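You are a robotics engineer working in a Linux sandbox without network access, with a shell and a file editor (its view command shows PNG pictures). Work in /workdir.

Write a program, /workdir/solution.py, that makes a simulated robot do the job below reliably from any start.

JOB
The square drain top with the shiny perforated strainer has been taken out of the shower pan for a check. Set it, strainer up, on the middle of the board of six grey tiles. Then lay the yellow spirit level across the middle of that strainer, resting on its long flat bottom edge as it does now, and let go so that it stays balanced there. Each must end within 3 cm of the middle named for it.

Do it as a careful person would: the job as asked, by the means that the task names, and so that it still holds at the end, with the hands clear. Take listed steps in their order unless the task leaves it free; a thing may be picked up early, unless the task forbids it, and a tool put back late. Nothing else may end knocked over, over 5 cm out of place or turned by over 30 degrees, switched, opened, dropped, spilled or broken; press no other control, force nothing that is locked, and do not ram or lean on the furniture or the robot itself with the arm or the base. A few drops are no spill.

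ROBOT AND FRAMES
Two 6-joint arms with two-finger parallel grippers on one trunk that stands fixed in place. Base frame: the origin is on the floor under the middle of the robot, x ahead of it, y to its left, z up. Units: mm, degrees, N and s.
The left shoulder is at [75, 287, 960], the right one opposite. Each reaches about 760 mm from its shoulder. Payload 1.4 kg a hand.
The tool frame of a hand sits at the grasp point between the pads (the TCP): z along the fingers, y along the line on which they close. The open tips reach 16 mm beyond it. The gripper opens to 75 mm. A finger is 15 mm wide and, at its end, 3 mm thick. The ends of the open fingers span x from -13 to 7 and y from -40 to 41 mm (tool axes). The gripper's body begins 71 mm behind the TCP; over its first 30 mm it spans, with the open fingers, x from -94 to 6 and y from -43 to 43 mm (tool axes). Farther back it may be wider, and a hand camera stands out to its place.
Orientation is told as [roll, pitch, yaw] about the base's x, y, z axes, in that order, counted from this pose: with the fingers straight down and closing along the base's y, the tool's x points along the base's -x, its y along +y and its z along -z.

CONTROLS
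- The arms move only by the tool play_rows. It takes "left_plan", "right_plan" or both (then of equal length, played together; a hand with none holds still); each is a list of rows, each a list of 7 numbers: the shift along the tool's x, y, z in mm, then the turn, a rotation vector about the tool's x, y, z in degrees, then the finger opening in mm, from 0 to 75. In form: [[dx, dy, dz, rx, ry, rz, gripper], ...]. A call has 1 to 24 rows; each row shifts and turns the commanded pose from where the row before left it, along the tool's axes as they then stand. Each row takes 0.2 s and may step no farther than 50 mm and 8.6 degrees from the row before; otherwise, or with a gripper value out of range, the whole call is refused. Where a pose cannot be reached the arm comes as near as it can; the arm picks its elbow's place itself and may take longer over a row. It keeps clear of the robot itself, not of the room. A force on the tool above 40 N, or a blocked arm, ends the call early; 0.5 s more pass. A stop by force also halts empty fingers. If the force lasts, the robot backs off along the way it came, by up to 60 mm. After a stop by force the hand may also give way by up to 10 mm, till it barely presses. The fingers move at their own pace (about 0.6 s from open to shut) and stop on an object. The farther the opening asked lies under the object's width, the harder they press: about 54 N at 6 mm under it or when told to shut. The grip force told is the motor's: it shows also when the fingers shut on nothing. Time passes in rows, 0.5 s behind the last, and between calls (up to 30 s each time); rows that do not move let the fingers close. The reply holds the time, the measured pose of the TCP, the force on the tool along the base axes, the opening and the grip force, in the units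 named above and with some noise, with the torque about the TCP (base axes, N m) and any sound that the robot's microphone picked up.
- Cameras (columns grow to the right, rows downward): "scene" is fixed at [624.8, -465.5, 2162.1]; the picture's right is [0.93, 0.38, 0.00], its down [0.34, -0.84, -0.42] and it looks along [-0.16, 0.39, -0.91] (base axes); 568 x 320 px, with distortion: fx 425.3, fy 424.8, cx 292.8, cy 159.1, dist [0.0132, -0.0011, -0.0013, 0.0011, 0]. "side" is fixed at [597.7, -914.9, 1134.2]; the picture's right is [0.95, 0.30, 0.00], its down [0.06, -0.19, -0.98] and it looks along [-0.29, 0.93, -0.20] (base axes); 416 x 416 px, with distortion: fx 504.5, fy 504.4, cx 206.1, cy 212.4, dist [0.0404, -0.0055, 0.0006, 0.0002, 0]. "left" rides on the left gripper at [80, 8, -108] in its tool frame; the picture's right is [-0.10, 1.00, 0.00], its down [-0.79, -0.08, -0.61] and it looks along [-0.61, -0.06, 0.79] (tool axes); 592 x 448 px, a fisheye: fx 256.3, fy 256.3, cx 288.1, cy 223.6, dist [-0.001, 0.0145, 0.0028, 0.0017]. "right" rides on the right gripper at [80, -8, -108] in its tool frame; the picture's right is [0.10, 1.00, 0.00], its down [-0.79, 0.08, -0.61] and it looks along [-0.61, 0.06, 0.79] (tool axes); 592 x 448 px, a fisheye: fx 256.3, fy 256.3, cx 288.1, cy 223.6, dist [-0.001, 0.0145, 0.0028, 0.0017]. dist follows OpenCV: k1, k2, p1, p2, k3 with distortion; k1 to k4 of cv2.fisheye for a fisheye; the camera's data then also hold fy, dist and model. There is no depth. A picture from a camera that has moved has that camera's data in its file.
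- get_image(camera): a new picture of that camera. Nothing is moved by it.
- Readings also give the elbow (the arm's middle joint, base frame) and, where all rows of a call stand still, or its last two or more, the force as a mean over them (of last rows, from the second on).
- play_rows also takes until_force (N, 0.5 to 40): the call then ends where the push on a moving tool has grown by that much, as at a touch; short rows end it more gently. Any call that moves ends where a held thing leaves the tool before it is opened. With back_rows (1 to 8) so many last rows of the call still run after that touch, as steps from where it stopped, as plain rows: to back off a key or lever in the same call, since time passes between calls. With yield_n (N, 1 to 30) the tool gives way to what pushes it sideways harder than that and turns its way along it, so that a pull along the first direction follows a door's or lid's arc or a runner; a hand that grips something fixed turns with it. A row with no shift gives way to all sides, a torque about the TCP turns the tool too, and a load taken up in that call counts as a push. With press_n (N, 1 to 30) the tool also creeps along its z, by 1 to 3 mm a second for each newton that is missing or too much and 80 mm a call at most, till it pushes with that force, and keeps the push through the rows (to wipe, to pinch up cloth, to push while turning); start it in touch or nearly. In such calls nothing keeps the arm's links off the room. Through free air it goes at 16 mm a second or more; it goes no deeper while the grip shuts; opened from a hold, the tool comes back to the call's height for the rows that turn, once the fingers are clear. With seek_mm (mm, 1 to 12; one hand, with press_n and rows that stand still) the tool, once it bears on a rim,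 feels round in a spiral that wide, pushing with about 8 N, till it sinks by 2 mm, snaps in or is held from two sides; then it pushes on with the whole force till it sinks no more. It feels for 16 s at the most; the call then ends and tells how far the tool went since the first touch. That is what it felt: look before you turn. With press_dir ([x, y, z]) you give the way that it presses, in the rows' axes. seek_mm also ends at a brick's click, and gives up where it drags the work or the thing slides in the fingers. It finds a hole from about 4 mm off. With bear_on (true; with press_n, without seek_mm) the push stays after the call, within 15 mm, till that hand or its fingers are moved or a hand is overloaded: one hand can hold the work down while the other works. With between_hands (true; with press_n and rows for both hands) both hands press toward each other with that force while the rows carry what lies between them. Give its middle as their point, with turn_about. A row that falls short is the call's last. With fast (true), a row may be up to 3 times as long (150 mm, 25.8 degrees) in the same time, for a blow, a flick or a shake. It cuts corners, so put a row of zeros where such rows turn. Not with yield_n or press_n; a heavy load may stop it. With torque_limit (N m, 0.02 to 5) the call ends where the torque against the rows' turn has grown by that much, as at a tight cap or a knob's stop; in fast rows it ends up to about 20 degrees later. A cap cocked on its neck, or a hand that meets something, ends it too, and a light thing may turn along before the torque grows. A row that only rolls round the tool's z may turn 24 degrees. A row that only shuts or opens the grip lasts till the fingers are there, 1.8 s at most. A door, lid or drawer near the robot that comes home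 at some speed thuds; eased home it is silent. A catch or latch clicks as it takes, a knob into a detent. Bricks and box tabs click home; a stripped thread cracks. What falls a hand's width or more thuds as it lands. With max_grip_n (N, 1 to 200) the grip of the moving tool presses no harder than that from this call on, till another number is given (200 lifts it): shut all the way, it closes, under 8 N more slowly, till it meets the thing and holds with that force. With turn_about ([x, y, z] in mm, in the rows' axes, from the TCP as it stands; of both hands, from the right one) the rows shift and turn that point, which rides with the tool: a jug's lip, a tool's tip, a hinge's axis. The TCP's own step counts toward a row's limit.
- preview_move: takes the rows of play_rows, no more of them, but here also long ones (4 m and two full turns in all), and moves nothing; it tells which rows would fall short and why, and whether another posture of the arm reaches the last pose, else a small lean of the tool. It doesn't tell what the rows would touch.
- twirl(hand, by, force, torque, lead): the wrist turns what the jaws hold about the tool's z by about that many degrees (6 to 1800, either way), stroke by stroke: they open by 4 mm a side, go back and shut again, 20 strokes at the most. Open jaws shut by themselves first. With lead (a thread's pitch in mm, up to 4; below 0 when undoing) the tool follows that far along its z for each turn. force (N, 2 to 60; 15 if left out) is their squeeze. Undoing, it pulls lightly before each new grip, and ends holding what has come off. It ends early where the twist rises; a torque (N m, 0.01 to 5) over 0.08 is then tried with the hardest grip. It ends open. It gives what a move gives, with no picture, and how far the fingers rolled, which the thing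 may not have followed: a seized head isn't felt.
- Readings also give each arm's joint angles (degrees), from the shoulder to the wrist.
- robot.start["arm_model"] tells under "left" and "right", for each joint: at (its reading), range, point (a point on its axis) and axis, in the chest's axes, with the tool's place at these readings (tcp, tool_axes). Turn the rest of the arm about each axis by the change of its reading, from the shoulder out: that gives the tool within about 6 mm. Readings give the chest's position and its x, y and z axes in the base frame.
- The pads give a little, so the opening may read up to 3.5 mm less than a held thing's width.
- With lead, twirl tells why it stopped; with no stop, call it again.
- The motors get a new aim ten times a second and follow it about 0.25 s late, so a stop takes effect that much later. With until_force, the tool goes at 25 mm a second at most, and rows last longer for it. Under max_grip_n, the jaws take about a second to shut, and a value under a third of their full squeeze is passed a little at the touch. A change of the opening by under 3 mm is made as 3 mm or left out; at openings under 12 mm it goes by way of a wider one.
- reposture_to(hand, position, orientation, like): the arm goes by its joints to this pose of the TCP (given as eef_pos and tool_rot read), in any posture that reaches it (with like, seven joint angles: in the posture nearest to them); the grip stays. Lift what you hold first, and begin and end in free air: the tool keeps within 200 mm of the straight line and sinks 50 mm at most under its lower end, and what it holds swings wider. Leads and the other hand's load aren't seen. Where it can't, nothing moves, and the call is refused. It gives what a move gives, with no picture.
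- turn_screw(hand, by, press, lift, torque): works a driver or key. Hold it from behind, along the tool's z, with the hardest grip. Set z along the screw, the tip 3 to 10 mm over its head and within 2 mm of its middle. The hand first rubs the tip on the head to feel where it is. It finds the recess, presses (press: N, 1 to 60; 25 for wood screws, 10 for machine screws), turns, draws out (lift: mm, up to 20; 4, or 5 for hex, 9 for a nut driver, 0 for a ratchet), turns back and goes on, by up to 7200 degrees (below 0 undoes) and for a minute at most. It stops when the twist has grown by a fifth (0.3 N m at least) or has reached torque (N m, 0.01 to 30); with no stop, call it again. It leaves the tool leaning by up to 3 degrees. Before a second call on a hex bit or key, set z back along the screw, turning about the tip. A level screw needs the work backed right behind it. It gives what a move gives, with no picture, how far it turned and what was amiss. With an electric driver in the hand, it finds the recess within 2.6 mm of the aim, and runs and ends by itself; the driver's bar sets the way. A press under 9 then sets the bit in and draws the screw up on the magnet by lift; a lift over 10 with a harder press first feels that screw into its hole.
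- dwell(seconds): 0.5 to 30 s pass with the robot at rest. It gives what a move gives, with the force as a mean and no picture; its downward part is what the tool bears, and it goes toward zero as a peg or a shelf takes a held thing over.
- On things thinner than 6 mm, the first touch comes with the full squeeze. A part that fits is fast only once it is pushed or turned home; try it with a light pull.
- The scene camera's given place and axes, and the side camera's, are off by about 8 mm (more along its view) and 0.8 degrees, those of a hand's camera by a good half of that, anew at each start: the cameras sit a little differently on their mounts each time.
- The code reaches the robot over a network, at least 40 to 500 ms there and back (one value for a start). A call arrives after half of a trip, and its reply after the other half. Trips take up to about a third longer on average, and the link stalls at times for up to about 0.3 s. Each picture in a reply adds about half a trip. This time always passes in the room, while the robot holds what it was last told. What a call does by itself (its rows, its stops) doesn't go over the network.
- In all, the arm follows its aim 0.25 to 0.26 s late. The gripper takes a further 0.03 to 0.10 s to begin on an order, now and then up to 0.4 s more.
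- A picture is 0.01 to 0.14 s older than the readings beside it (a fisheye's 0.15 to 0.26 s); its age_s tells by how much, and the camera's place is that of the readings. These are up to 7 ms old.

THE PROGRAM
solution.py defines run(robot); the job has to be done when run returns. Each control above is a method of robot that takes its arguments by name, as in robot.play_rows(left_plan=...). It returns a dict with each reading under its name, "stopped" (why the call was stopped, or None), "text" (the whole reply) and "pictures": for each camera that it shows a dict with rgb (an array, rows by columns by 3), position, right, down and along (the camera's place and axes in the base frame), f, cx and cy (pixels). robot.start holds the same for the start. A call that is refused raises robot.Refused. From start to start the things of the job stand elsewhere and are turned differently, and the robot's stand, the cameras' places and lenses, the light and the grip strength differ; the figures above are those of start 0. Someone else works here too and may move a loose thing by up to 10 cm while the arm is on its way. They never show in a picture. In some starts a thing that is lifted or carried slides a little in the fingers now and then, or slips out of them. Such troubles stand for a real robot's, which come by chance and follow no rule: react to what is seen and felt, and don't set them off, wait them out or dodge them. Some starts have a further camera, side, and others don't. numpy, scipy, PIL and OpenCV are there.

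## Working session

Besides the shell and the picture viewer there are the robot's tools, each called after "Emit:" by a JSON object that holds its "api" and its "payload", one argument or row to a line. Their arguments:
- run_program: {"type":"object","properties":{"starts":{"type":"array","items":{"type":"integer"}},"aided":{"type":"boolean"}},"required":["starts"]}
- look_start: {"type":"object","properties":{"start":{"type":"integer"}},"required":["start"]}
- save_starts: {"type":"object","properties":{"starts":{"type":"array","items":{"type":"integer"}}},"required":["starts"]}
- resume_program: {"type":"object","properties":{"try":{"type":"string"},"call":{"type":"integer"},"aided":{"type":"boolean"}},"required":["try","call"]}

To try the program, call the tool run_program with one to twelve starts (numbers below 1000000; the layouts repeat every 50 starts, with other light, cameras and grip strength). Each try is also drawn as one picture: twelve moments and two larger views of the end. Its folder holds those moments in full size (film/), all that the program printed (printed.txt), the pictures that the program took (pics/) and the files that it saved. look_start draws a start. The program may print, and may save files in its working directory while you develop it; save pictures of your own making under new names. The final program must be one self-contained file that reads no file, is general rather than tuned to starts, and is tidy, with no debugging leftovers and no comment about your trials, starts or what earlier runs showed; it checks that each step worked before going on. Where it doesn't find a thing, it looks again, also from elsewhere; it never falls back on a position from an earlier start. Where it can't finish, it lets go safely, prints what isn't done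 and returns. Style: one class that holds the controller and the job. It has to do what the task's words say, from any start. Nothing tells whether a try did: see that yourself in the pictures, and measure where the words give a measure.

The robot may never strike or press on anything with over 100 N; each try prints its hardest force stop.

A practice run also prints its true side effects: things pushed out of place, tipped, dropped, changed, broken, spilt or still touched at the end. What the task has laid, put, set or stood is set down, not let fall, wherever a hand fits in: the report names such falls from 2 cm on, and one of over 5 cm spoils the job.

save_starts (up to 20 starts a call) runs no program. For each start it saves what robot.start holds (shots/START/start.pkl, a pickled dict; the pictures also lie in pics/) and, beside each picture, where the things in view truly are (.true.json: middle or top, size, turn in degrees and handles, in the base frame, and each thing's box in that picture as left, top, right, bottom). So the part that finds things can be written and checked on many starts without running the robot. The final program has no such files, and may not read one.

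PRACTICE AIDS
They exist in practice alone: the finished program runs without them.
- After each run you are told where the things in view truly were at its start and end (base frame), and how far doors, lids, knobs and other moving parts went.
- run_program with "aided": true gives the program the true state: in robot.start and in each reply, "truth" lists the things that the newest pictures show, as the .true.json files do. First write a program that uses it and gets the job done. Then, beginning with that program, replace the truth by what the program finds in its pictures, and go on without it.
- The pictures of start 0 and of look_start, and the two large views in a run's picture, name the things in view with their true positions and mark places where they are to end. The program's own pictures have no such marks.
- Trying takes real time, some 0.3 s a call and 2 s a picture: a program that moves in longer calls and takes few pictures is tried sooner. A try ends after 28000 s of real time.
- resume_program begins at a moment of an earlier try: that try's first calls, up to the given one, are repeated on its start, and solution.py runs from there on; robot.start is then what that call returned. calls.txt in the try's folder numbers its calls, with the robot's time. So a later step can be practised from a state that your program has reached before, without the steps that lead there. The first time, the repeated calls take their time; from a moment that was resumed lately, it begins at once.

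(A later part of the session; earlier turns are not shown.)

```bash
cd /workdir && cat build.sh && wc -l src/* sol.py && cat src/f_job.py
```

```text
#!/bin/bash
# build.sh [test file]
cd /workdir; cat src/[a-z]_*.py > sol.py
if [ -n "$1" ]; then sed -e "/^#TEST/r $1" devtail.py | cat sol.py - > solution.py; else cat sol.py devtail.py > solution.py; fi
   127 src/a_head.py
    47 src/b_vision.py
    99 src/c_search.py
   107 src/d_fit.py
   136 src/e_outlines.py
   539 src/f_job.py
  1055 sol.py
  2110 total


# ---------------------------------------------------------------- grips

def rim_pinch(heading, pitch, distance=PINCH_DISTANCE, rise=0.0):
    """Tool pose for the rim, from the drain top's foot: fingers level, one above the other."""
    level_hand = np.array([[0.0, 0, 1], [1, 0, 0], [0, 1, 0]])
    place = turn("z", heading) @ (-distance, 0, PINCH_HEIGHT + rise)
    return make_pose(place, turn("yz", pitch, heading) @ level_hand)


def top_grip(lean, back=0.0, rise=0.0):
    """Tool pose for the level, in its frame: fingers down, their tips leaning along it."""
    return make_pose((-back, 0, GRIP_HEIGHT + rise), turn("y", -lean) @ FINGERS_DOWN)


def unturned(pose):
    """The pose with its tilt but without its turn about the vertical."""
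    return make_pose(pose[:3, 3], Rotation.from_rotvec(np.cross(UP, pose[:3, 2])).as_matrix())


def unrolled(level):
    """The level's pose without a roll about its top, which a camera above it hardly sees."""
    rotation = turn("yz", pitch_of(level), heading_of(level[:3, 0]))
    return make_pose(carry(level, LEVEL_TOP * UP), rotation) @ make_pose(-LEVEL_TOP * UP)


# ---------------------------------------------------------------- the controller and the job

class DrainJob:
    """A step that does not work out raises RuntimeError; the job then looks at the bench anew."""

    def __init__(self, robot):
        self.robot = robot
        self.state = robot.start
        self.aim = {hand: self.tool(hand) for hand in HANDS}
        self.opening = dict.fromkeys(HANDS, 75.0)
        self.mount = {hand: self.measure_mount(hand) for hand in HANDS}
        self.grasp = np.eye(4)       # the load's pose in the tool frame when it was taken
        self.in_hand = np.eye(4)     # the same when it was last seen
        self.source = np.eye(4)      # where the load was taken from
        self.level_source = None     # where the level lay on the bench
        self.scene_error = np.zeros(3)  # a place as the arms know it, less as the scene shows it
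        self.setbacks = []
        self.undone = f"{DRAIN_UNDONE}, and {LEVEL_UNDONE}"

    # ------------------------------------------------------------ readings and kinematics

    def tool(self, hand):
        rotation = turn("xyz", *self.state[hand + "_tool_rot"]) @ FINGERS_DOWN
        return make_pose(self.state[hand + "_eef_pos"], rotation)

    def gap(self, hand):
        return self.state[hand + "_finger_gap"]

    def joints(self, hand):
        return np.array(self.state[hand + "_joint angles"])[JOINTS]

    def holds(self, hand):
        return self.opening[hand] == 0 and self.gap(hand) > HELD_GAP[hand][0]

    def pose_at(self, hand, joints):
        start = self.robot.start
        model = start["arm_model"][hand]
        points, axes, readings = (np.array(model[key])[JOINTS] for key in ("point", "axis", "at"))
        turns = Rotation.from_rotvec(axes * (joints - readings)[:, None], degrees=True).as_matrix()
        pose = make_pose(start["chest position"], np.transpose(start["chest axes"]))
        for point, rotation in zip(points, turns):
            pose = pose @ make_pose(point - rotation @ point, rotation)
        tool_axes = Rotation.from_matrix(np.transpose(model["tool_axes"])).as_matrix()
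        return pose @ make_pose(model["tcp"], tool_axes)

    def joints_for(self, hand, pose, seed):
        """Joint angles for a pose, and their least distance from a limit (below 0: no reach)."""
        low, high = np.array(self.robot.start["arm_model"][hand]["range"])[JOINTS].T

        def miss(joints):
            shift, twist = difference(self.pose_at(hand, joints), pose)
            return np.r_[shift, 3 * twist]

        found = least_squares(miss, np.clip(seed, low + 1, high - 1), bounds=(low, high),
                              xtol=1e-4, ftol=1e-3, max_nfev=30)
        error = np.linalg.norm(found.fun)
        room = np.min([(found.x - low) / STRETCH_CAUTION, high - found.x])
        return found.x, -error if error > 1 else room

    def leeway(self, hand, poses):
        """The least distance from a joint limit over a series of poses."""
        joints, least = WORK_JOINTS[hand], np.inf
        for pose in poses:
            joints, margin = self.joints_for(hand, pose, joints)
            least = min(least, margin)
            if least < 0:
                break
        return least

    def repeats(self):
        """How often the last setback had come before, up to three."""
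        return min(self.setbacks.count(self.setbacks[-1]) - 1, 3) if self.setbacks else 0

    def variety(self):
        """A random bonus that leads to another plan where a setback keeps coming."""
        return np.random.uniform(0, 3 * self.repeats())

    # ------------------------------------------------------------ motion

    def play(self, hand, poses):
        """Leads the commanded pose through `poses`, one row each."""
        while poses:
            part, poses = poses[:24], poses[24:]
            steps = [np.linalg.inv(a) @ b for a, b in zip([self.aim[hand]] + part, part)]
            rows = [np.r_[step[:3, 3], rotation_vector(step[:3, :3]), self.opening[hand]].tolist()
                    for step in steps]
            self.state = self.robot.play_rows(**{hand + "_plan": rows})
            cut_short = self.state["stopped"] or any("out of reach" in key for key in self.state)
            self.aim[hand] = self.tool(hand) if cut_short else part[-1]
            if self.state["stopped"]:
                raise RuntimeError(f"the {hand} arm was stopped: {self.state['stopped']}")
            if cut_short and poses:
                raise RuntimeError(f"the {hand} arm's way leads out of its reach")

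    def line(self, hand, goal, stride=20.0):
        """Moves the commanded pose straight to a goal, by at most `stride` a row."""
        start = self.aim[hand]
        shift, twist = difference(start, goal)
        count = 1 + int(max(np.linalg.norm(shift), 3.3 * np.linalg.norm(twist)) / stride)
        parts = np.arange(1, count + 1) / count
        self.play(hand, [nudged(start, part * shift, part * twist) for part in parts])

    def swing(self, hand, joints):
        """Moves by the joints to a posture, in free air."""
        start, _ = self.joints_for(hand, self.aim[hand], self.joints(hand))
        count = 1 + int(np.abs(joints - start).sum() / 7)
        parts = np.arange(1, count + 1) / count
        self.play(hand, [self.pose_at(hand, start + part * (joints - start)) for part in parts])

    def swing_to(self, hand, pose, seed):
        joints, margin = self.joints_for(hand, pose, seed)
        if margin < 0:
            raise RuntimeError(f"the {hand} arm cannot reach the pose that it needs")
        self.swing(hand, joints)

    def lead(self, hand):
        """How far the commanded pose lies from the measured one."""
        return difference(self.tool(hand), self.aim[hand])[0]

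    def feel_way(self, hand, goal, stride):
        """Like `line`, but in short stretches; gives up where something holds the hand back."""
        start, lead = self.aim[hand], self.lead(hand)
        shift, twist = difference(start, goal)
        length = np.linalg.norm(shift[:2])
        count = 1 + int(length / 45)
        for part in np.arange(1, count + 1) / count:
            self.line(hand, nudged(start, part * shift, part * twist), stride)
            behind = self.lead(hand) - lead
            if length > abs(shift[2]) and behind[:2] @ shift[:2] > BLOCKED_LAG[hand] * length:
                self.line(hand, nudged(self.aim[hand], behind * (-1.5, -1.5, 0)), stride)
                raise RuntimeError(f"something is in the way of the {hand} hand")

    def reach(self, hand, goal, stride=12.0, tries=3):
        """Brings the measured pose to a goal, making up for sag and friction."""
        for _ in range(tries):
            shift, twist = difference(self.tool(hand), goal)
            if np.linalg.norm(shift) < 2.5 and np.linalg.norm(twist) < 1.5:
                return
            aim = nudged(self.aim[hand], shift, twist)
            aim[:3, 3] = np.clip(aim[:3, 3], goal[:3, 3] - MOST_LEAD, goal[:3, 3] + MOST_LEAD)
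            self.feel_way(hand, aim, stride)
        if np.linalg.norm(difference(self.tool(hand), goal)[0]) > 12 and tries > 1:
            raise RuntimeError(f"the {hand} hand does not get to its place")

    def grip(self, hand, opening):
        self.opening[hand] = opening
        self.play(hand, [self.aim[hand]] * 4)

    def take(self, hand, thing):
        """Shuts the fingers on the thing that is seen at this pose."""
        self.source = thing
        self.grasp = self.in_hand = np.linalg.inv(self.tool(hand)) @ thing
        self.grip(hand, 0.0)
        if not HELD_GAP[hand][0] < self.gap(hand) < HELD_GAP[hand][1]:
            self.grip(hand, OPENING[hand])
            raise RuntimeError(f"the {hand} hand did not get its grip")

    def set_down(self, hand, drop):
        """Lowers the load onto what lies about `drop` under it, till that bears it; lets go."""
        top, lowered = self.tool(hand)[2, 3], 0.0
        while True:
            sunk = top - self.tool(hand)[2, 3]
            if lowered - sunk > BEARING_LAG:
                break
            if sunk > drop + 25:
                raise RuntimeError("nothing bears the load where it was to be set down")
            step = np.clip(drop - sunk, 6, 10)
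            self.line(hand, nudged(self.aim[hand], -step * UP), 3)
            lowered += step
        rest = self.tool(hand)
        self.opening[hand] = OPENING[hand]
        self.play(hand, [nudged(self.aim[hand], (rest[2, 3] + 4 - self.aim[hand][2, 3]) * UP)] * 4)
        self.reach(hand, rest, 6, tries=1)

    def back_out(self, hand):
        """Draws the fingers straight back and lifts the hand over everything on the bench."""
        self.line(hand, self.aim[hand] @ make_pose((0, 0, -62)), 10)
        if hand == "right":
            self.line(hand, nudged(self.aim[hand], 110 * UP, 10 * self.aim[hand][:3, 0]))
        else:
            self.line(hand, nudged(self.aim[hand], max(0, 960 - self.aim[hand][2, 3]) * UP))

    def park(self, hand):
        if np.abs(self.joints(hand) - PARK_JOINTS).max() > 10:
            self.swing(hand, PARK_JOINTS)

    # ------------------------------------------------------------ seeing

    def measure_mount(self, hand):
        """The camera's pose in the tool frame, corrected by where the fingers show."""
        view = make_view(self.state["pictures"][hand])
        tool = self.tool(hand)
        seen, scores = fit(view, lambda eye: finger_outline(self.gap(hand)), tool, 4, 0.4)
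        return np.linalg.inv(seen if scores.mean() > LEAST_FIT else tool) @ view["pose"]

    def view(self, camera):
        view = make_view(self.robot.get_image(camera=camera)["pictures"][camera])
        if camera in HANDS:
            tool = self.tool(camera)
            view["pose"] = tool @ self.mount[camera]
            view["clear"][int(0.67 * len(view["clear"])):] = 0
            for finger in fingers(self.gap(camera)):
                shade(view, carry(tool, finger))
        return view

    def find(self, view, name, guess, doubt):
        """A thing's pose in a hand's picture, sought within about three times `doubt`.

        Where a setback keeps coming, a fainter outline will do.
        """
        pose, quality = locate(view, name, guess, doubt, min(np.min(doubt) / 3, 3), guess[:3, :3])
        if quality < LEAST_FIT - 0.03 * self.repeats():
            raise RuntimeError(f"the {name} is not where it was")
        return pose

    def load(self, hand):
        return self.tool(hand) @ self.in_hand

    def check_load(self, hand, name):
        """Looks how the load sits in the fingers now; gives the view, with the load shaded."""
        if not self.holds(hand):
            raise RuntimeError(f"the {name} has slipped out of the fingers")
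        view, axes = self.view(hand), self.tool(hand)[:3, :3]
        pose, quality = locate(view, name, self.load(hand), (4, 3, 4), (4, 4, 2), axes)
        if quality < GOOD_FIT:
            slid, better = locate(view, name, self.load(hand), *SLIDE_DOUBT[name], axes)
            if better > quality + 0.05:
                pose, quality = slid, better
        if quality < 0.75 * LEAST_FIT:
            raise RuntimeError(f"the {name} does not sit in the fingers as it did")
        self.in_hand = np.linalg.inv(self.tool(hand)) @ pose
        shade(view, carry(pose, CORNERS[name]))
        return view

    def require_firm_hold(self, name):
        shift, twist = difference(np.linalg.inv(self.grasp), np.linalg.inv(self.in_hand))
        if np.linalg.norm(shift) > 12 or np.linalg.norm(twist) > 18:
            raise RuntimeError(f"the {name} has slid in the fingers")

    def overview(self, hand):
        """A view from a hand held high over the bench, from another place each time."""
        self.opening[hand] = 75.0
        place = OVERVIEWS[hand] + np.random.uniform(-OVERVIEW_SPREAD, OVERVIEW_SPREAD)
        self.swing_to(hand, make_pose(place, turn("y", -30) @ FINGERS_DOWN), WORK_JOINTS["left"])
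        view = self.view(hand)
        self.park(hand)
        return dict(view, pose=nudged(view["pose"], -self.scene_error))

    def survey(self):
        """Poses of the board, the drain top and the level, in the scene camera's reckoning.

        What that camera does not show clearly is sought with the hands. Where a hand sees it,
        a faint match in the scene picture will do, as that gives the truer place.
        """
        scene = self.view("scene")
        views, found = dict.fromkeys(PATTERNS, scene), find_things(scene, 1 - 0.08 * self.repeats())
        for hand in HANDS:
            if len(found) == len(PATTERNS):
                break
            view = self.overview(hand)
            seen = find_things(view, 1)
            for name in seen.keys() - found.keys():
                found[name], match = search(scene, name, seen[name][:2, 3], 130, seen[name][2, 3])
                if match < FAINT * LEAST_MATCH[name]:
                    views[name], found[name] = view, seen[name]
        missing = " and the ".join(name for name in PATTERNS if name not in found)
        if missing:
            raise RuntimeError(f"the {missing} cannot be seen")
        return stack_up(views, found)

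    # ------------------------------------------------------------ the drain top

    def plan_pinch(self, foot, corner=None):
        """Heading and pitch of a flat pinch, near a corner, that leaves the joints room."""
        places = ((PINCH_DISTANCE, 0), (PINCH_DISTANCE, 50), *PINCH_APPROACH[:2])
        best = (-np.inf, None)
        for pitch in (5, 8, 11):
            for heading in range(10, 116, 5):
                poses = [foot @ rim_pinch(heading, pitch, *place) for place in places]
                room = self.leeway("right", poses)
                off_corner = 0 if corner is None else abs((heading - corner + 45) % 90 - 45)
                merit = min(room, 14) + 0.02 * room - 0.25 * off_corner - 1.2 * pitch
                merit += self.variety()
                if room > 2 and merit > best[0]:
                    best = (merit, (heading, pitch))
            if best[0] > 14 - 1.2 * (pitch + 3):
                break
        if best[1] is None:
            raise RuntimeError("the right hand cannot reach where the drain top is or is to go")
        return best[1]

    def pick_drain(self, drain):
        """Pinches the rim from the side; gives the pose at which the hand saw the drain top."""
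        hand = "right"
        heading, pitch = self.plan_pinch(placed(drain), heading_of(drain[:3, 0]) + 45)
        self.opening[hand] = OPENING[hand]
        above = placed(drain) @ rim_pinch(heading, pitch + 20, *PINCH_LOOK)
        self.swing_to(hand, above, WORK_JOINTS[hand])
        drain = self.find(self.view(hand), "drain", drain, 15)
        for distance, rise in PINCH_APPROACH:
            self.reach(hand, unturned(drain) @ rim_pinch(heading, pitch, distance, rise))
            drain = self.find(self.view(hand), "drain", drain, 7 if distance > 100 else 4)
        pinch = rim_pinch(heading, pitch)
        for _ in range(3):
            self.reach(hand, unturned(drain) @ pinch)
            drain = self.find(self.view(hand), "drain", drain, 4)
            if np.linalg.norm(difference(self.tool(hand), unturned(drain) @ pinch)[0]) < 5:
                self.take(hand, drain)
                return drain
        raise RuntimeError("the fingers do not get round the drain top's rim")

    def hover_drain(self, foot, rotation):
        """Holds the drain top just over a place, with the tool turned as given."""
        held = make_pose(rotation=rotation) @ self.in_hand
        lowest = carry(held, CORNERS["drain"])[:, 2].min()
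        place = np.r_[foot[:2] - held[:2, 3], foot[2] + CLEARANCE - lowest]
        self.reach("right", make_pose(place, rotation), 16)
        self.check_load("right", "drain")

    def move_drain(self, board, drain):
        hand = "right"
        pinch = rim_pinch(*self.plan_pinch(placed(board, rise=BOARD_TOP)))
        error = self.pick_drain(drain)[:3, 3] - drain[:3, 3]
        rotation = self.aim[hand][:3, :3]
        for _ in range(2):
            self.hover_drain(np.r_[drain[:2, 3], BENCH_Z + BOARD_TOP] + error, rotation)
            self.require_firm_hold("drain")
        for _ in range(5):
            self.hover_drain(board[:3, 3] + BOARD_TOP * UP + error, pinch[:3, :3])
            view = self.view("scene")
            held = nudged(self.load(hand) @ make_pose(PLATE_TOP * UP), -error - PLATE_TOP * UP)
            seen, match = search_near(view, "drain", held, 40)
            if match > LEAST_MATCH["drain"]:
                error += held[:3, 3] - seen[:3, 3]
            moved = moved_to(view, "board", board)
            if moved is not None:
                board = moved
                pinch = rim_pinch(*self.plan_pinch(placed(board, rise=BOARD_TOP)))
            elif apart(self.load(hand), nudged(board, error)) < 7:
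                break
        self.scene_error = error
        self.set_down(hand, CLEARANCE)
        self.back_out(hand)

    # ------------------------------------------------------------ the level

    def plan_grip(self, level, target):
        """The level's pose, turned so that the left hand can take it, and the hand's lean."""
        if level[:2, 0] @ (level[:2, 3] - self.shoulder()) < 0:
            level = nudged(level, twist=180 * UP)
        best = (-np.inf, None)
        for lean in range(20, 41, 5):
            sagging = top_grip(lean - 4, -15, 40)
            room = self.leeway("left", [level @ top_grip(lean, *GRIP_LOOK), level @ top_grip(lean),
                                        level @ sagging, target @ sagging])
            merit = min(room, 11) - (lean - 20) ** 2 / 35 + self.variety()
            if room > 0 and merit > best[0]:
                best = (merit, lean)
        if best[1] is None:
            raise RuntimeError("the left hand cannot reach where the level is or is to go")
        return level, best[1]

    def shoulder(self):
        start = self.robot.start
        return np.add(start["chest position"], start["arm_model"]["left"]["point"][0])[:2]

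    def find_level(self, guess, doubt):
        return unrolled(self.find(self.view("left"), "level", guess, doubt))

    def pick_level(self, surveyed, target):
        """Takes the level by its middle; gives the pose at which the hand saw it."""
        hand = "left"
        level, lean = self.plan_grip(surveyed, target)
        self.opening[hand] = 75.0
        self.swing_to(hand, level @ top_grip(lean, *GRIP_LOOK), WORK_JOINTS[hand])
        level = self.find_level(level, (40, 14, 12))
        for _ in range(5):
            self.reach(hand, level @ top_grip(lean, rise=44))
            level = self.find_level(level, 6)
            miss = offset_in(level, self.tool(hand)) - (GRIP_HEIGHT + 44) * UP
            if np.all(abs(miss) < (8, 3.5, 8)):
                break
        else:
            raise RuntimeError("the fingers do not get over the level")
        moved, expected = "the level seems to have been moved", nudged(surveyed, self.scene_error)
        if apart(level, expected) > 28 and moved not in self.setbacks[-1:]:
            raise RuntimeError(moved)
        self.grip(hand, OPENING[hand])
        self.reach(hand, level @ top_grip(lean), 7, 2)
        self.take(hand, level)
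        return level

    def hover_level(self, pose, tries=3):
        """Brings the held level to a pose; gives the view from there."""
        self.reach("left", pose @ np.linalg.inv(self.in_hand), 16, tries)
        return self.check_load("left", "level")

    def carry_level(self, target, low):
        """Carries the level at the height `low` till it is beside the target, then up to it."""
        start, pivot = self.source, np.r_[self.shoulder(), 0]
        if apart(start, target) > FAR_APART:
            self.hover_level(nudged(start, max(low - start[2, 3], CLEARANCE) * UP))
            self.require_firm_hold("level")
            side = np.sign((start[:3, 3] - target[:3, 3]) @ target[:3, 1])
            twist = side * np.degrees(140 / np.linalg.norm(target[:2, 3] - pivot[:2])) * UP
            start = nudged(make_pose(pivot), twist=twist) @ nudged(target, -pivot)
            self.hover_level(nudged(start, (low - start[2, 3]) * UP), 2)
            self.require_firm_hold("level")
        self.hover_level(nudged(start, (target[2, 3] + 28 - start[2, 3]) * UP))
        side = np.sign((start[:3, 3] - target[:3, 3]) @ target[:3, 1])
        return self.hover_level(target @ make_pose((-25, 70 * side, 28)), 1)

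    def move_level(self, drain, level):
        """Lays the level on the strainer; gives how far the hand saw it from the middle."""
        hand = "left"
        heading = heading_of(drain[:2, 3] - self.shoulder())
        error = self.pick_level(level, placed(drain, heading, PLATE_TOP))[:3, 3] - level[:3, 3]
        if level[2, 3] < drain[2, 3]:
            self.level_source = self.source
        if apart(level, drain) > FAR_APART:
            if moved_to(self.view("scene"), "drain", drain) is not None:
                raise RuntimeError("the drain top has been moved")
        drain = nudged(drain, error)
        pitched = make_pose(rotation=turn("y", pitch_of(self.source)))
        target = placed(drain, heading, PLATE_TOP) @ pitched
        view = self.carry_level(target, drain[2, 3] + CLEARANCE)
        drain = self.find(view, "drain", drain, 15)
        for rise in (25, 12, 12, 12):
            target = unturned(drain) @ placed(np.eye(4), heading, PLATE_TOP + rise)
            drain = self.find(self.hover_level(target), "drain", drain, 4)
            offset = offset_in(unturned(drain), self.load(hand))
            if rise < 25 and np.linalg.norm(offset[:2]) < 6:
                break
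        self.set_down(hand, offset[2] - PLATE_TOP)
        self.opening[hand] = 75.0
        self.back_out(hand)
        view = self.view(hand)
        laid = unturned(drain) @ make_pose((*offset[:2], PLATE_TOP), turn("z", heading))
        laid = self.find(view, "level", laid, 8)
        shade(view, carry(laid, CORNERS["level"]))
        drain = self.find(view, "drain", drain, 8)
        return np.linalg.norm(offset_in(drain, laid) - PLATE_TOP * UP)

    def take_level_off(self, level):
        """Puts the level back on the bench, so that the drain top can be moved again."""
        if self.level_source is None:
            raise RuntimeError("there is no known place for the level on the bench")
        self.pick_level(level, self.level_source)
        self.put_back("left", self.level_source)

    # ------------------------------------------------------------ the whole job

    def put_back(self, hand, pose):
        """Sets the load down at a pose that it had before."""
        now, goal = self.tool(hand), pose @ np.linalg.inv(self.grasp)
        if apart(now, goal) > 20:
            height = max(now[2, 3], goal[2, 3]) + CLEARANCE
            self.reach(hand, nudged(now, (height - now[2, 3]) * UP), tries=1)
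            self.reach(hand, nudged(goal, (height - goal[2, 3]) * UP), 16, 2)
        self.set_down(hand, self.tool(hand)[2, 3] - goal[2, 3])

    def clear_hands(self):
        """Puts back whatever is held and takes both arms out of the way."""
        for hand in HANDS:
            if self.holds(hand):
                self.put_back(hand, self.source)
            if self.tool(hand)[2, 3] < 945:
                self.back_out(hand)
            self.park(hand)

    def advance(self):
        """Does the step that the bench calls for; gives whether the job is done then."""
        self.clear_hands()
        board, drain, level = self.survey()
        if apart(board, drain) < CENTRED:
            self.undone = LEVEL_UNDONE
            if self.move_level(drain, level) < CENTRED:
                self.clear_hands()
                return level_on_board(self.view("scene"))
        else:
            self.undone = f"{DRAIN_UNDONE}, and {LEVEL_UNDONE}"
            if level[2, 3] > drain[2, 3] + PLATE_UNDER:
                self.take_level_off(level)
            else:
                self.move_drain(board, drain)
        return False

    def attempt(self, step, *arguments):
        try:
            return step(*arguments)
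        except (RuntimeError, self.robot.Refused) as setback:
            print(f"Setback: {setback}.")
            self.setbacks.append(str(setback))
            return False

    def give_up(self):
        """Puts a load back, or else down where it is, and tells what is not done."""
        self.attempt(self.clear_hands)
        for hand in filter(self.holds, HANDS):
            self.attempt(self.set_down, hand, self.load(hand)[2, 3] - BENCH_Z)
        self.attempt(self.clear_hands)
        print(f"Not done: {self.undone}.")

    def run(self):
        if any(self.attempt(self.advance) for _ in range(ROUNDS)):
            print("Done: the drain top stands on the board, with the level across its strainer.")
        else:
            self.give_up()


def run(robot):
    DrainJob(robot).run()
```

```bash
cd /workdir && cat src/a_head.py src/b_vision.py src/c_search.py
```

```text
"""Set the drain top on the tile board, then balance the spirit level on its strainer.

The drain top is wider than the gripper, so the right hand pinches its rim from the side.
The left hand takes the level from above. The scene camera finds the things and checks the
result; the hand cameras guide each approach. Lengths are in mm, angles in degrees, and poses
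are 4 x 4 matrices in the base frame. A thing's pose lies at the middle of its underside.
"""
import cv2
import numpy as np
from scipy.ndimage import correlate1d, map_coordinates
from scipy.optimize import least_squares
from scipy.spatial.transform import Rotation

BENCH_Z = 800.0
WORK_MIDDLE, WORK_REACH = (470.0, 100.0), (290.0, 540.0)

BOARD_HALF, BOARD_TOP, TILE_PITCH = (156.0, 104.0), 23.5, 104.6
PLATE_HALF, PLATE_UNDER, PLATE_TOP = 53.0, 50.0, 58.0
STRAINER_HALF, STRAINER_UNDER = 50.5, 55.5
STUB_RADIUS, HOLE_HALF, HOLE_PITCH = 35.0, 3.1, 9.85
HOLES = [(HOLE_PITCH * i, HOLE_PITCH * j) for i in range(-3, 4) for j in range(-3, 4)
         if i * i + j * j <= 10]
LEVEL_HALF, LEVEL_HALF_WIDTH, LEVEL_TOP = 125.0, 11.0, 42.5
LEVEL_RIDGE = np.array([[125, 7.2, 28.5], [52.5, 11, 41.5], [20, 11, 41.5]])  # from end to vial
SUPPORT_HALF = {"board": BOARD_HALF, "drain": PLATE_HALF + LEVEL_HALF_WIDTH}

HANDS = ("left", "right")
JOINTS = [0, 1, 3, 4, 5, 6]  # the third reading belongs to no joint
STRETCH_CAUTION = np.array([1, 1, 3, 1, 1, 1])  # the elbow needs more room than the others
PARK_JOINTS = np.array([-60.0, 5, 90, 75, 90, 0])
WORK_JOINTS = {"left": np.array([0.0, 40, 60, 50, 90, 0]),
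               "right": np.array([0.0, 45, 115, -50, 35, 70])}
OVERVIEWS = {"left": (360.0, 240.0, 1050.0), "right": (400.0, -160.0, 1050.0)}
OVERVIEW_SPREAD = np.array([70.0, 80.0, 20.0])
MOST_LEAD = 25.0     # how far a command may lie from its goal to make up for sag
BLOCKED_LAG = {"left": 18.0, "right": 12.0}
BEARING_LAG = 20.0   # a descent falls this far behind only if something holds the load up

OPENING = {"left": 44.0, "right": 34.0}
HELD_GAP = {"left": (15.0, 26.0), "right": (5.0, 14.0)}
PINCH_DISTANCE, PINCH_HEIGHT = 56.0, 53.5
PINCH_LOOK = (95.0, 135.0)   # distance and rise
PINCH_APPROACH = ((135.0, 45.0), (115.0, 0.0), (85.0, 0.0))
GRIP_HEIGHT = 26.0
GRIP_LOOK = (45.0, 125.0)    # way back and rise
CLEARANCE = 22.0             # under a load that is carried over something
FAR_APART = 170.0            # from here on, the level and its hand are clear of the drain top

LEAST_MATCH = {"level": 0.74, "drain": 0.53, "board": 0.42}
FAINT = 0.65                 # the part of a least match that will do where a thing is expected
CHANCE_FIT, LEAST_FIT, GOOD_FIT = 0.2, 0.33, 0.42
SLIDE_DOUBT = {"level": ((15, 3, 15), (3, 14, 2)), "drain": ((10, 10, 12), (14, 12, 4))}
CENTRED = 21.0       # a thing that lies farther off its middle is placed again
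ROUNDS = 20

DRAIN_UNDONE = "the drain top is not set on the middle of the board"
LEVEL_UNDONE = "the level is not laid across the middle of the strainer"

FIT_STAGES = (  # search range in pixels, spread of the trial poses, tolerances in pixels
    (32, 1.0, (6, 4, 3, 2, 1.5, 1.2, 1)),
    (10, 0.25, (2, 1.5, 1, 0.8, 0.8)),
    (4, 0.0, (1, 0.8, 0.7, 0.7)),
)
DARKER, YELLOWER, PALER, OTHER = range(4)  # how an edge's inner side differs

UP = np.array([0.0, 0.0, 1.0])
FINGERS_DOWN = np.diag([-1.0, 1.0, -1.0])


# ---------------------------------------------------------------- geometry

def make_pose(position=(0, 0, 0), rotation=np.eye(3)):
    pose = np.eye(4)
    pose[:3, :3], pose[:3, 3] = rotation, position
    return pose


def turn(axes, *angles):
    """Rotation matrix for turns about the named fixed axes, in their order."""
    return Rotation.from_euler(axes, np.squeeze(angles), degrees=True).as_matrix()


def rotation_vector(rotation):
    return Rotation.from_matrix(rotation).as_rotvec(degrees=True)


def carry(pose, points):
    """Points given in the frame of a pose, in the frame that the pose is given in."""
    return np.asarray(points, float) @ pose[:3, :3].T + pose[:3, 3]


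def nudged(pose, shift=(0, 0, 0), twist=(0, 0, 0)):
    """The pose shifted, and turned about its own origin, along the base axes."""
    rotation = Rotation.from_rotvec(twist, degrees=True).as_matrix()
    return make_pose(pose[:3, 3] + shift, rotation @ pose[:3, :3])


def difference(start, goal):
    """The shift and the twist that `nudged` needs to take one pose to another."""
    return goal[:3, 3] - start[:3, 3], rotation_vector(goal[:3, :3] @ start[:3, :3].T)


def placed(pose, heading=0.0, rise=0.0):
    """An upright pose over the origin of another."""
    return make_pose(pose[:3, 3] + rise * UP, turn("z", heading))


def unit(vectors):
    return vectors / (np.linalg.norm(vectors, axis=-1, keepdims=True) + 1e-9)


def heading_of(direction):
    return np.degrees(np.arctan2(direction[1], direction[0]))


def pitch_of(pose):
    return -np.degrees(np.arcsin(pose[2, 0]))


def offset_in(frame, pose):
    """Where a pose's origin lies in the frame of another."""
    return carry(np.linalg.inv(frame), pose[:3, 3])


def apart(first, second):
    """Horizontal distance between two poses."""
    return np.linalg.norm(first[:2, 3] - second[:2, 3])


# ---------------------------------------------------------------- pictures

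def make_view(picture):
    """A picture with its camera's pose and the channels that the searches use.

    `clear` marks what is not hidden; a thing needs `least_share` in sight for a full match.
    """
    rgb = picture["rgb"].astype(np.float32)
    axes = np.column_stack([picture["right"], picture["down"], picture["along"]])
    return dict(
        picture,
        pose=make_pose(picture["position"], Rotation.from_matrix(axes).as_matrix()),
        rgb=rgb,
        light=np.log(rgb.mean(axis=2) + 20),
        yellow=(rgb[..., :2].min(axis=2) - rgb[..., 2]) / (rgb.max(axis=2) + 20),
        clear=np.ones(rgb.shape[:2], np.float32),
        least_share=1.0 if picture.get("model") == "fisheye" else 0.6,
    )


def project(view, points):
    """Pixels at which base-frame points show."""
    x, y, z = np.moveaxis(carry(np.linalg.inv(view["pose"]), points), -1, 0)
    k = np.r_[view.get("dist", ()), np.zeros(5)]
    if view.get("model") == "fisheye":
        radius = np.hypot(x, y) + 1e-9
        angle = np.arctan2(radius, z)
        gain = angle * np.polyval([k[3], k[2], k[1], k[0], 1], angle ** 2) / radius
        u, v = x * gain, y * gain
    else:
        x, y = x / np.maximum(z, 1), y / np.maximum(z, 1)
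        r2 = np.minimum(x * x + y * y, 3)
        gain = np.polyval([k[4], k[1], k[0], 1], r2)
        u = x * gain + 2 * k[2] * x * y + k[3] * (r2 + 2 * x * x)
        v = y * gain + 2 * k[3] * x * y + k[2] * (r2 + 2 * y * y)
    return np.stack([view["f"] * u + view["cx"], view.get("fy", view["f"]) * v + view["cy"]], -1)


def sample(image, pixels, border=cv2.BORDER_REPLICATE):
    """Values of an image at a two-dimensional array of pixels."""
    return cv2.remap(image, pixels.astype(np.float32), None, cv2.INTER_LINEAR, borderMode=border)


def blur(image, sigma):
    return cv2.GaussianBlur(image, (0, 0), sigma)


# ---------------------------------------------------------------- search for a thing's top

def share(region):
    """Weights that take the mean over a region."""
    return region / np.sum(region)


def board_cues(light, yellow):
    thin = cv2.morphologyEx(light, cv2.MORPH_TOPHAT, np.ones((5, 5), np.uint8))
    return [np.tanh(thin / 0.07), np.clip((yellow - np.percentile(yellow, 15) - 0.07) / 0.07, 0, 1)]


def board_weights(x, y):
    """Thin light joints between six smooth tiles, and no wood among them."""
    out = np.maximum(abs(x) - BOARD_HALF[0], abs(y) - BOARD_HALF[1])
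    joint = np.minimum(abs(y), abs(abs(x) - TILE_PITCH / 2))
    joints, tiles = share((joint < 2) & (out < -5)), share((joint > 6) & (out < -6))
    return [joints + 0.3 * share(abs(out + 1) < 2) - 1.3 * tiles,
            0.3 * share(abs(out - 14) < 8) - 0.8 * share(out < -3)]


def drain_cues(light, yellow):
    fine = np.tanh((light - blur(light, 1.5)) / 0.05)
    return [fine, np.tanh((light - blur(light, 10)) / 0.15), 2 * blur(abs(fine), 1) - 1]


def drain_weights(x, y):
    """A round, busy field of dark holes in a smooth plate with a shiny rim."""
    i, j = np.round(x / HOLE_PITCH), np.round(y / HOLE_PITCH)
    off = np.maximum(abs(x - i * HOLE_PITCH), abs(y - j * HOLE_PITCH))
    field = i * i + j * j <= 10
    out = np.maximum(abs(x), abs(y)) - PLATE_HALF
    bars, holes = share(field & (off > 4)), share(field & (off < 2.5))
    rim, border = share(abs(out + 1.5) < 1.5), share(abs(out + 8) < 2.5)
    smooth = share((np.hypot(x, y) > 41) & (out < -7))
    return [0.15 * (bars - holes) + 0.075 * (rim - border),
            0.1 * (share(~field & (out < -6)) - share(field)),
            0.5 * share(field) + 0.15 * rim - 0.65 * smooth]


def level_cues(light, yellow):
    return [np.tanh((yellow - blur(yellow, 8)) / 0.2)]


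def level_weights(x, y):
    """A bar that is yellower than what lies round it."""
    bar = (abs(x) < LEVEL_HALF) & (abs(y) < LEVEL_HALF_WIDTH + 1) & (abs(x) > 50)
    out = np.maximum(abs(x) - LEVEL_HALF, abs(y) - LEVEL_HALF_WIDTH - 8)
    return [share(bar) - 0.5 * share((out > 4) & (out < 20) & (abs(y) > 20))
            - 0.5 * share((out > 4) & (out < 20) & (abs(y) < 12))]


PATTERNS = {
    "board": dict(cues=board_cues, weights=board_weights, top=BOARD_TOP, radius=222,
                  cell=3, period=180, stride=2),
    "drain": dict(cues=drain_cues, weights=drain_weights, top=PLATE_TOP, radius=80,
                  cell=2, period=90, stride=4),
    "level": dict(cues=level_cues, weights=level_weights, top=35, radius=152,
                  cell=4, period=180, stride=3),
}


def search(view, name, middle, reach, base_z, heading=None):
    """The upright pose near `middle` at which a thing's top matches best, and how well.

    With `heading`, only turns within 12 degrees of it are tried.
    """
    spec = PATTERNS[name]
    cell, half = spec["cell"], int(spec["radius"] / spec["cell"])
    counts = (np.broadcast_to(reach, 2) / cell).astype(int) + half
    xs, ys = (middle[i] + cell * np.arange(-counts[i], counts[i] + 1) for i in range(2))
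    plane = np.stack(np.meshgrid(xs, ys, [base_z + spec["top"]], indexing="ij"), -1)[:, :, 0]
    pixels = project(view, plane)
    clear = sample(view["clear"], pixels, cv2.BORDER_CONSTANT)
    flat = [blur(sample(view[channel], pixels), 0.6) for channel in ("light", "yellow")]
    cues = [np.float32(cue * clear) for cue in spec["cues"](*flat)]
    fine = cell * (np.arange(3 * (2 * half + 1)) - 3 * half - 1) / 3
    grid = np.stack(np.meshgrid(fine, fine, indexing="ij"), -1)
    angles = (np.arange(0, spec["period"], spec["stride"]) if heading is None
              else heading + np.arange(-12, 13, spec["stride"]))
    best = (-np.inf, None)
    for angle in angles:
        layers = spec["weights"](*np.moveaxis(grid @ turn("z", angle)[:2, :2], -1, 0))
        layers = [layer.reshape(2 * half + 1, 3, -1, 3).sum(axis=(1, 3)) for layer in layers]
        match = sum(cv2.matchTemplate(cue, np.float32(layer), cv2.TM_CCORR)
                    for cue, layer in zip(cues, layers))
        in_sight = cv2.matchTemplate(clear, np.float32(share(abs(layers[0]))), cv2.TM_CCORR)
        match /= np.maximum(in_sight, view["least_share"])
        i, j = np.unravel_index(match.argmax(), match.shape)
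        if match[i, j] > best[0]:
            best = (match[i, j], make_pose((xs[i + half], ys[j + half], base_z), turn("z", angle)))
    return best[1], float(best[0])


def search_near(view, name, pose, reach):
    """Like `search`, around a pose whose height and turn are known."""
    return search(view, name, pose[:2, 3], reach, pose[2, 3], heading_of(pose[:3, 0]))
```

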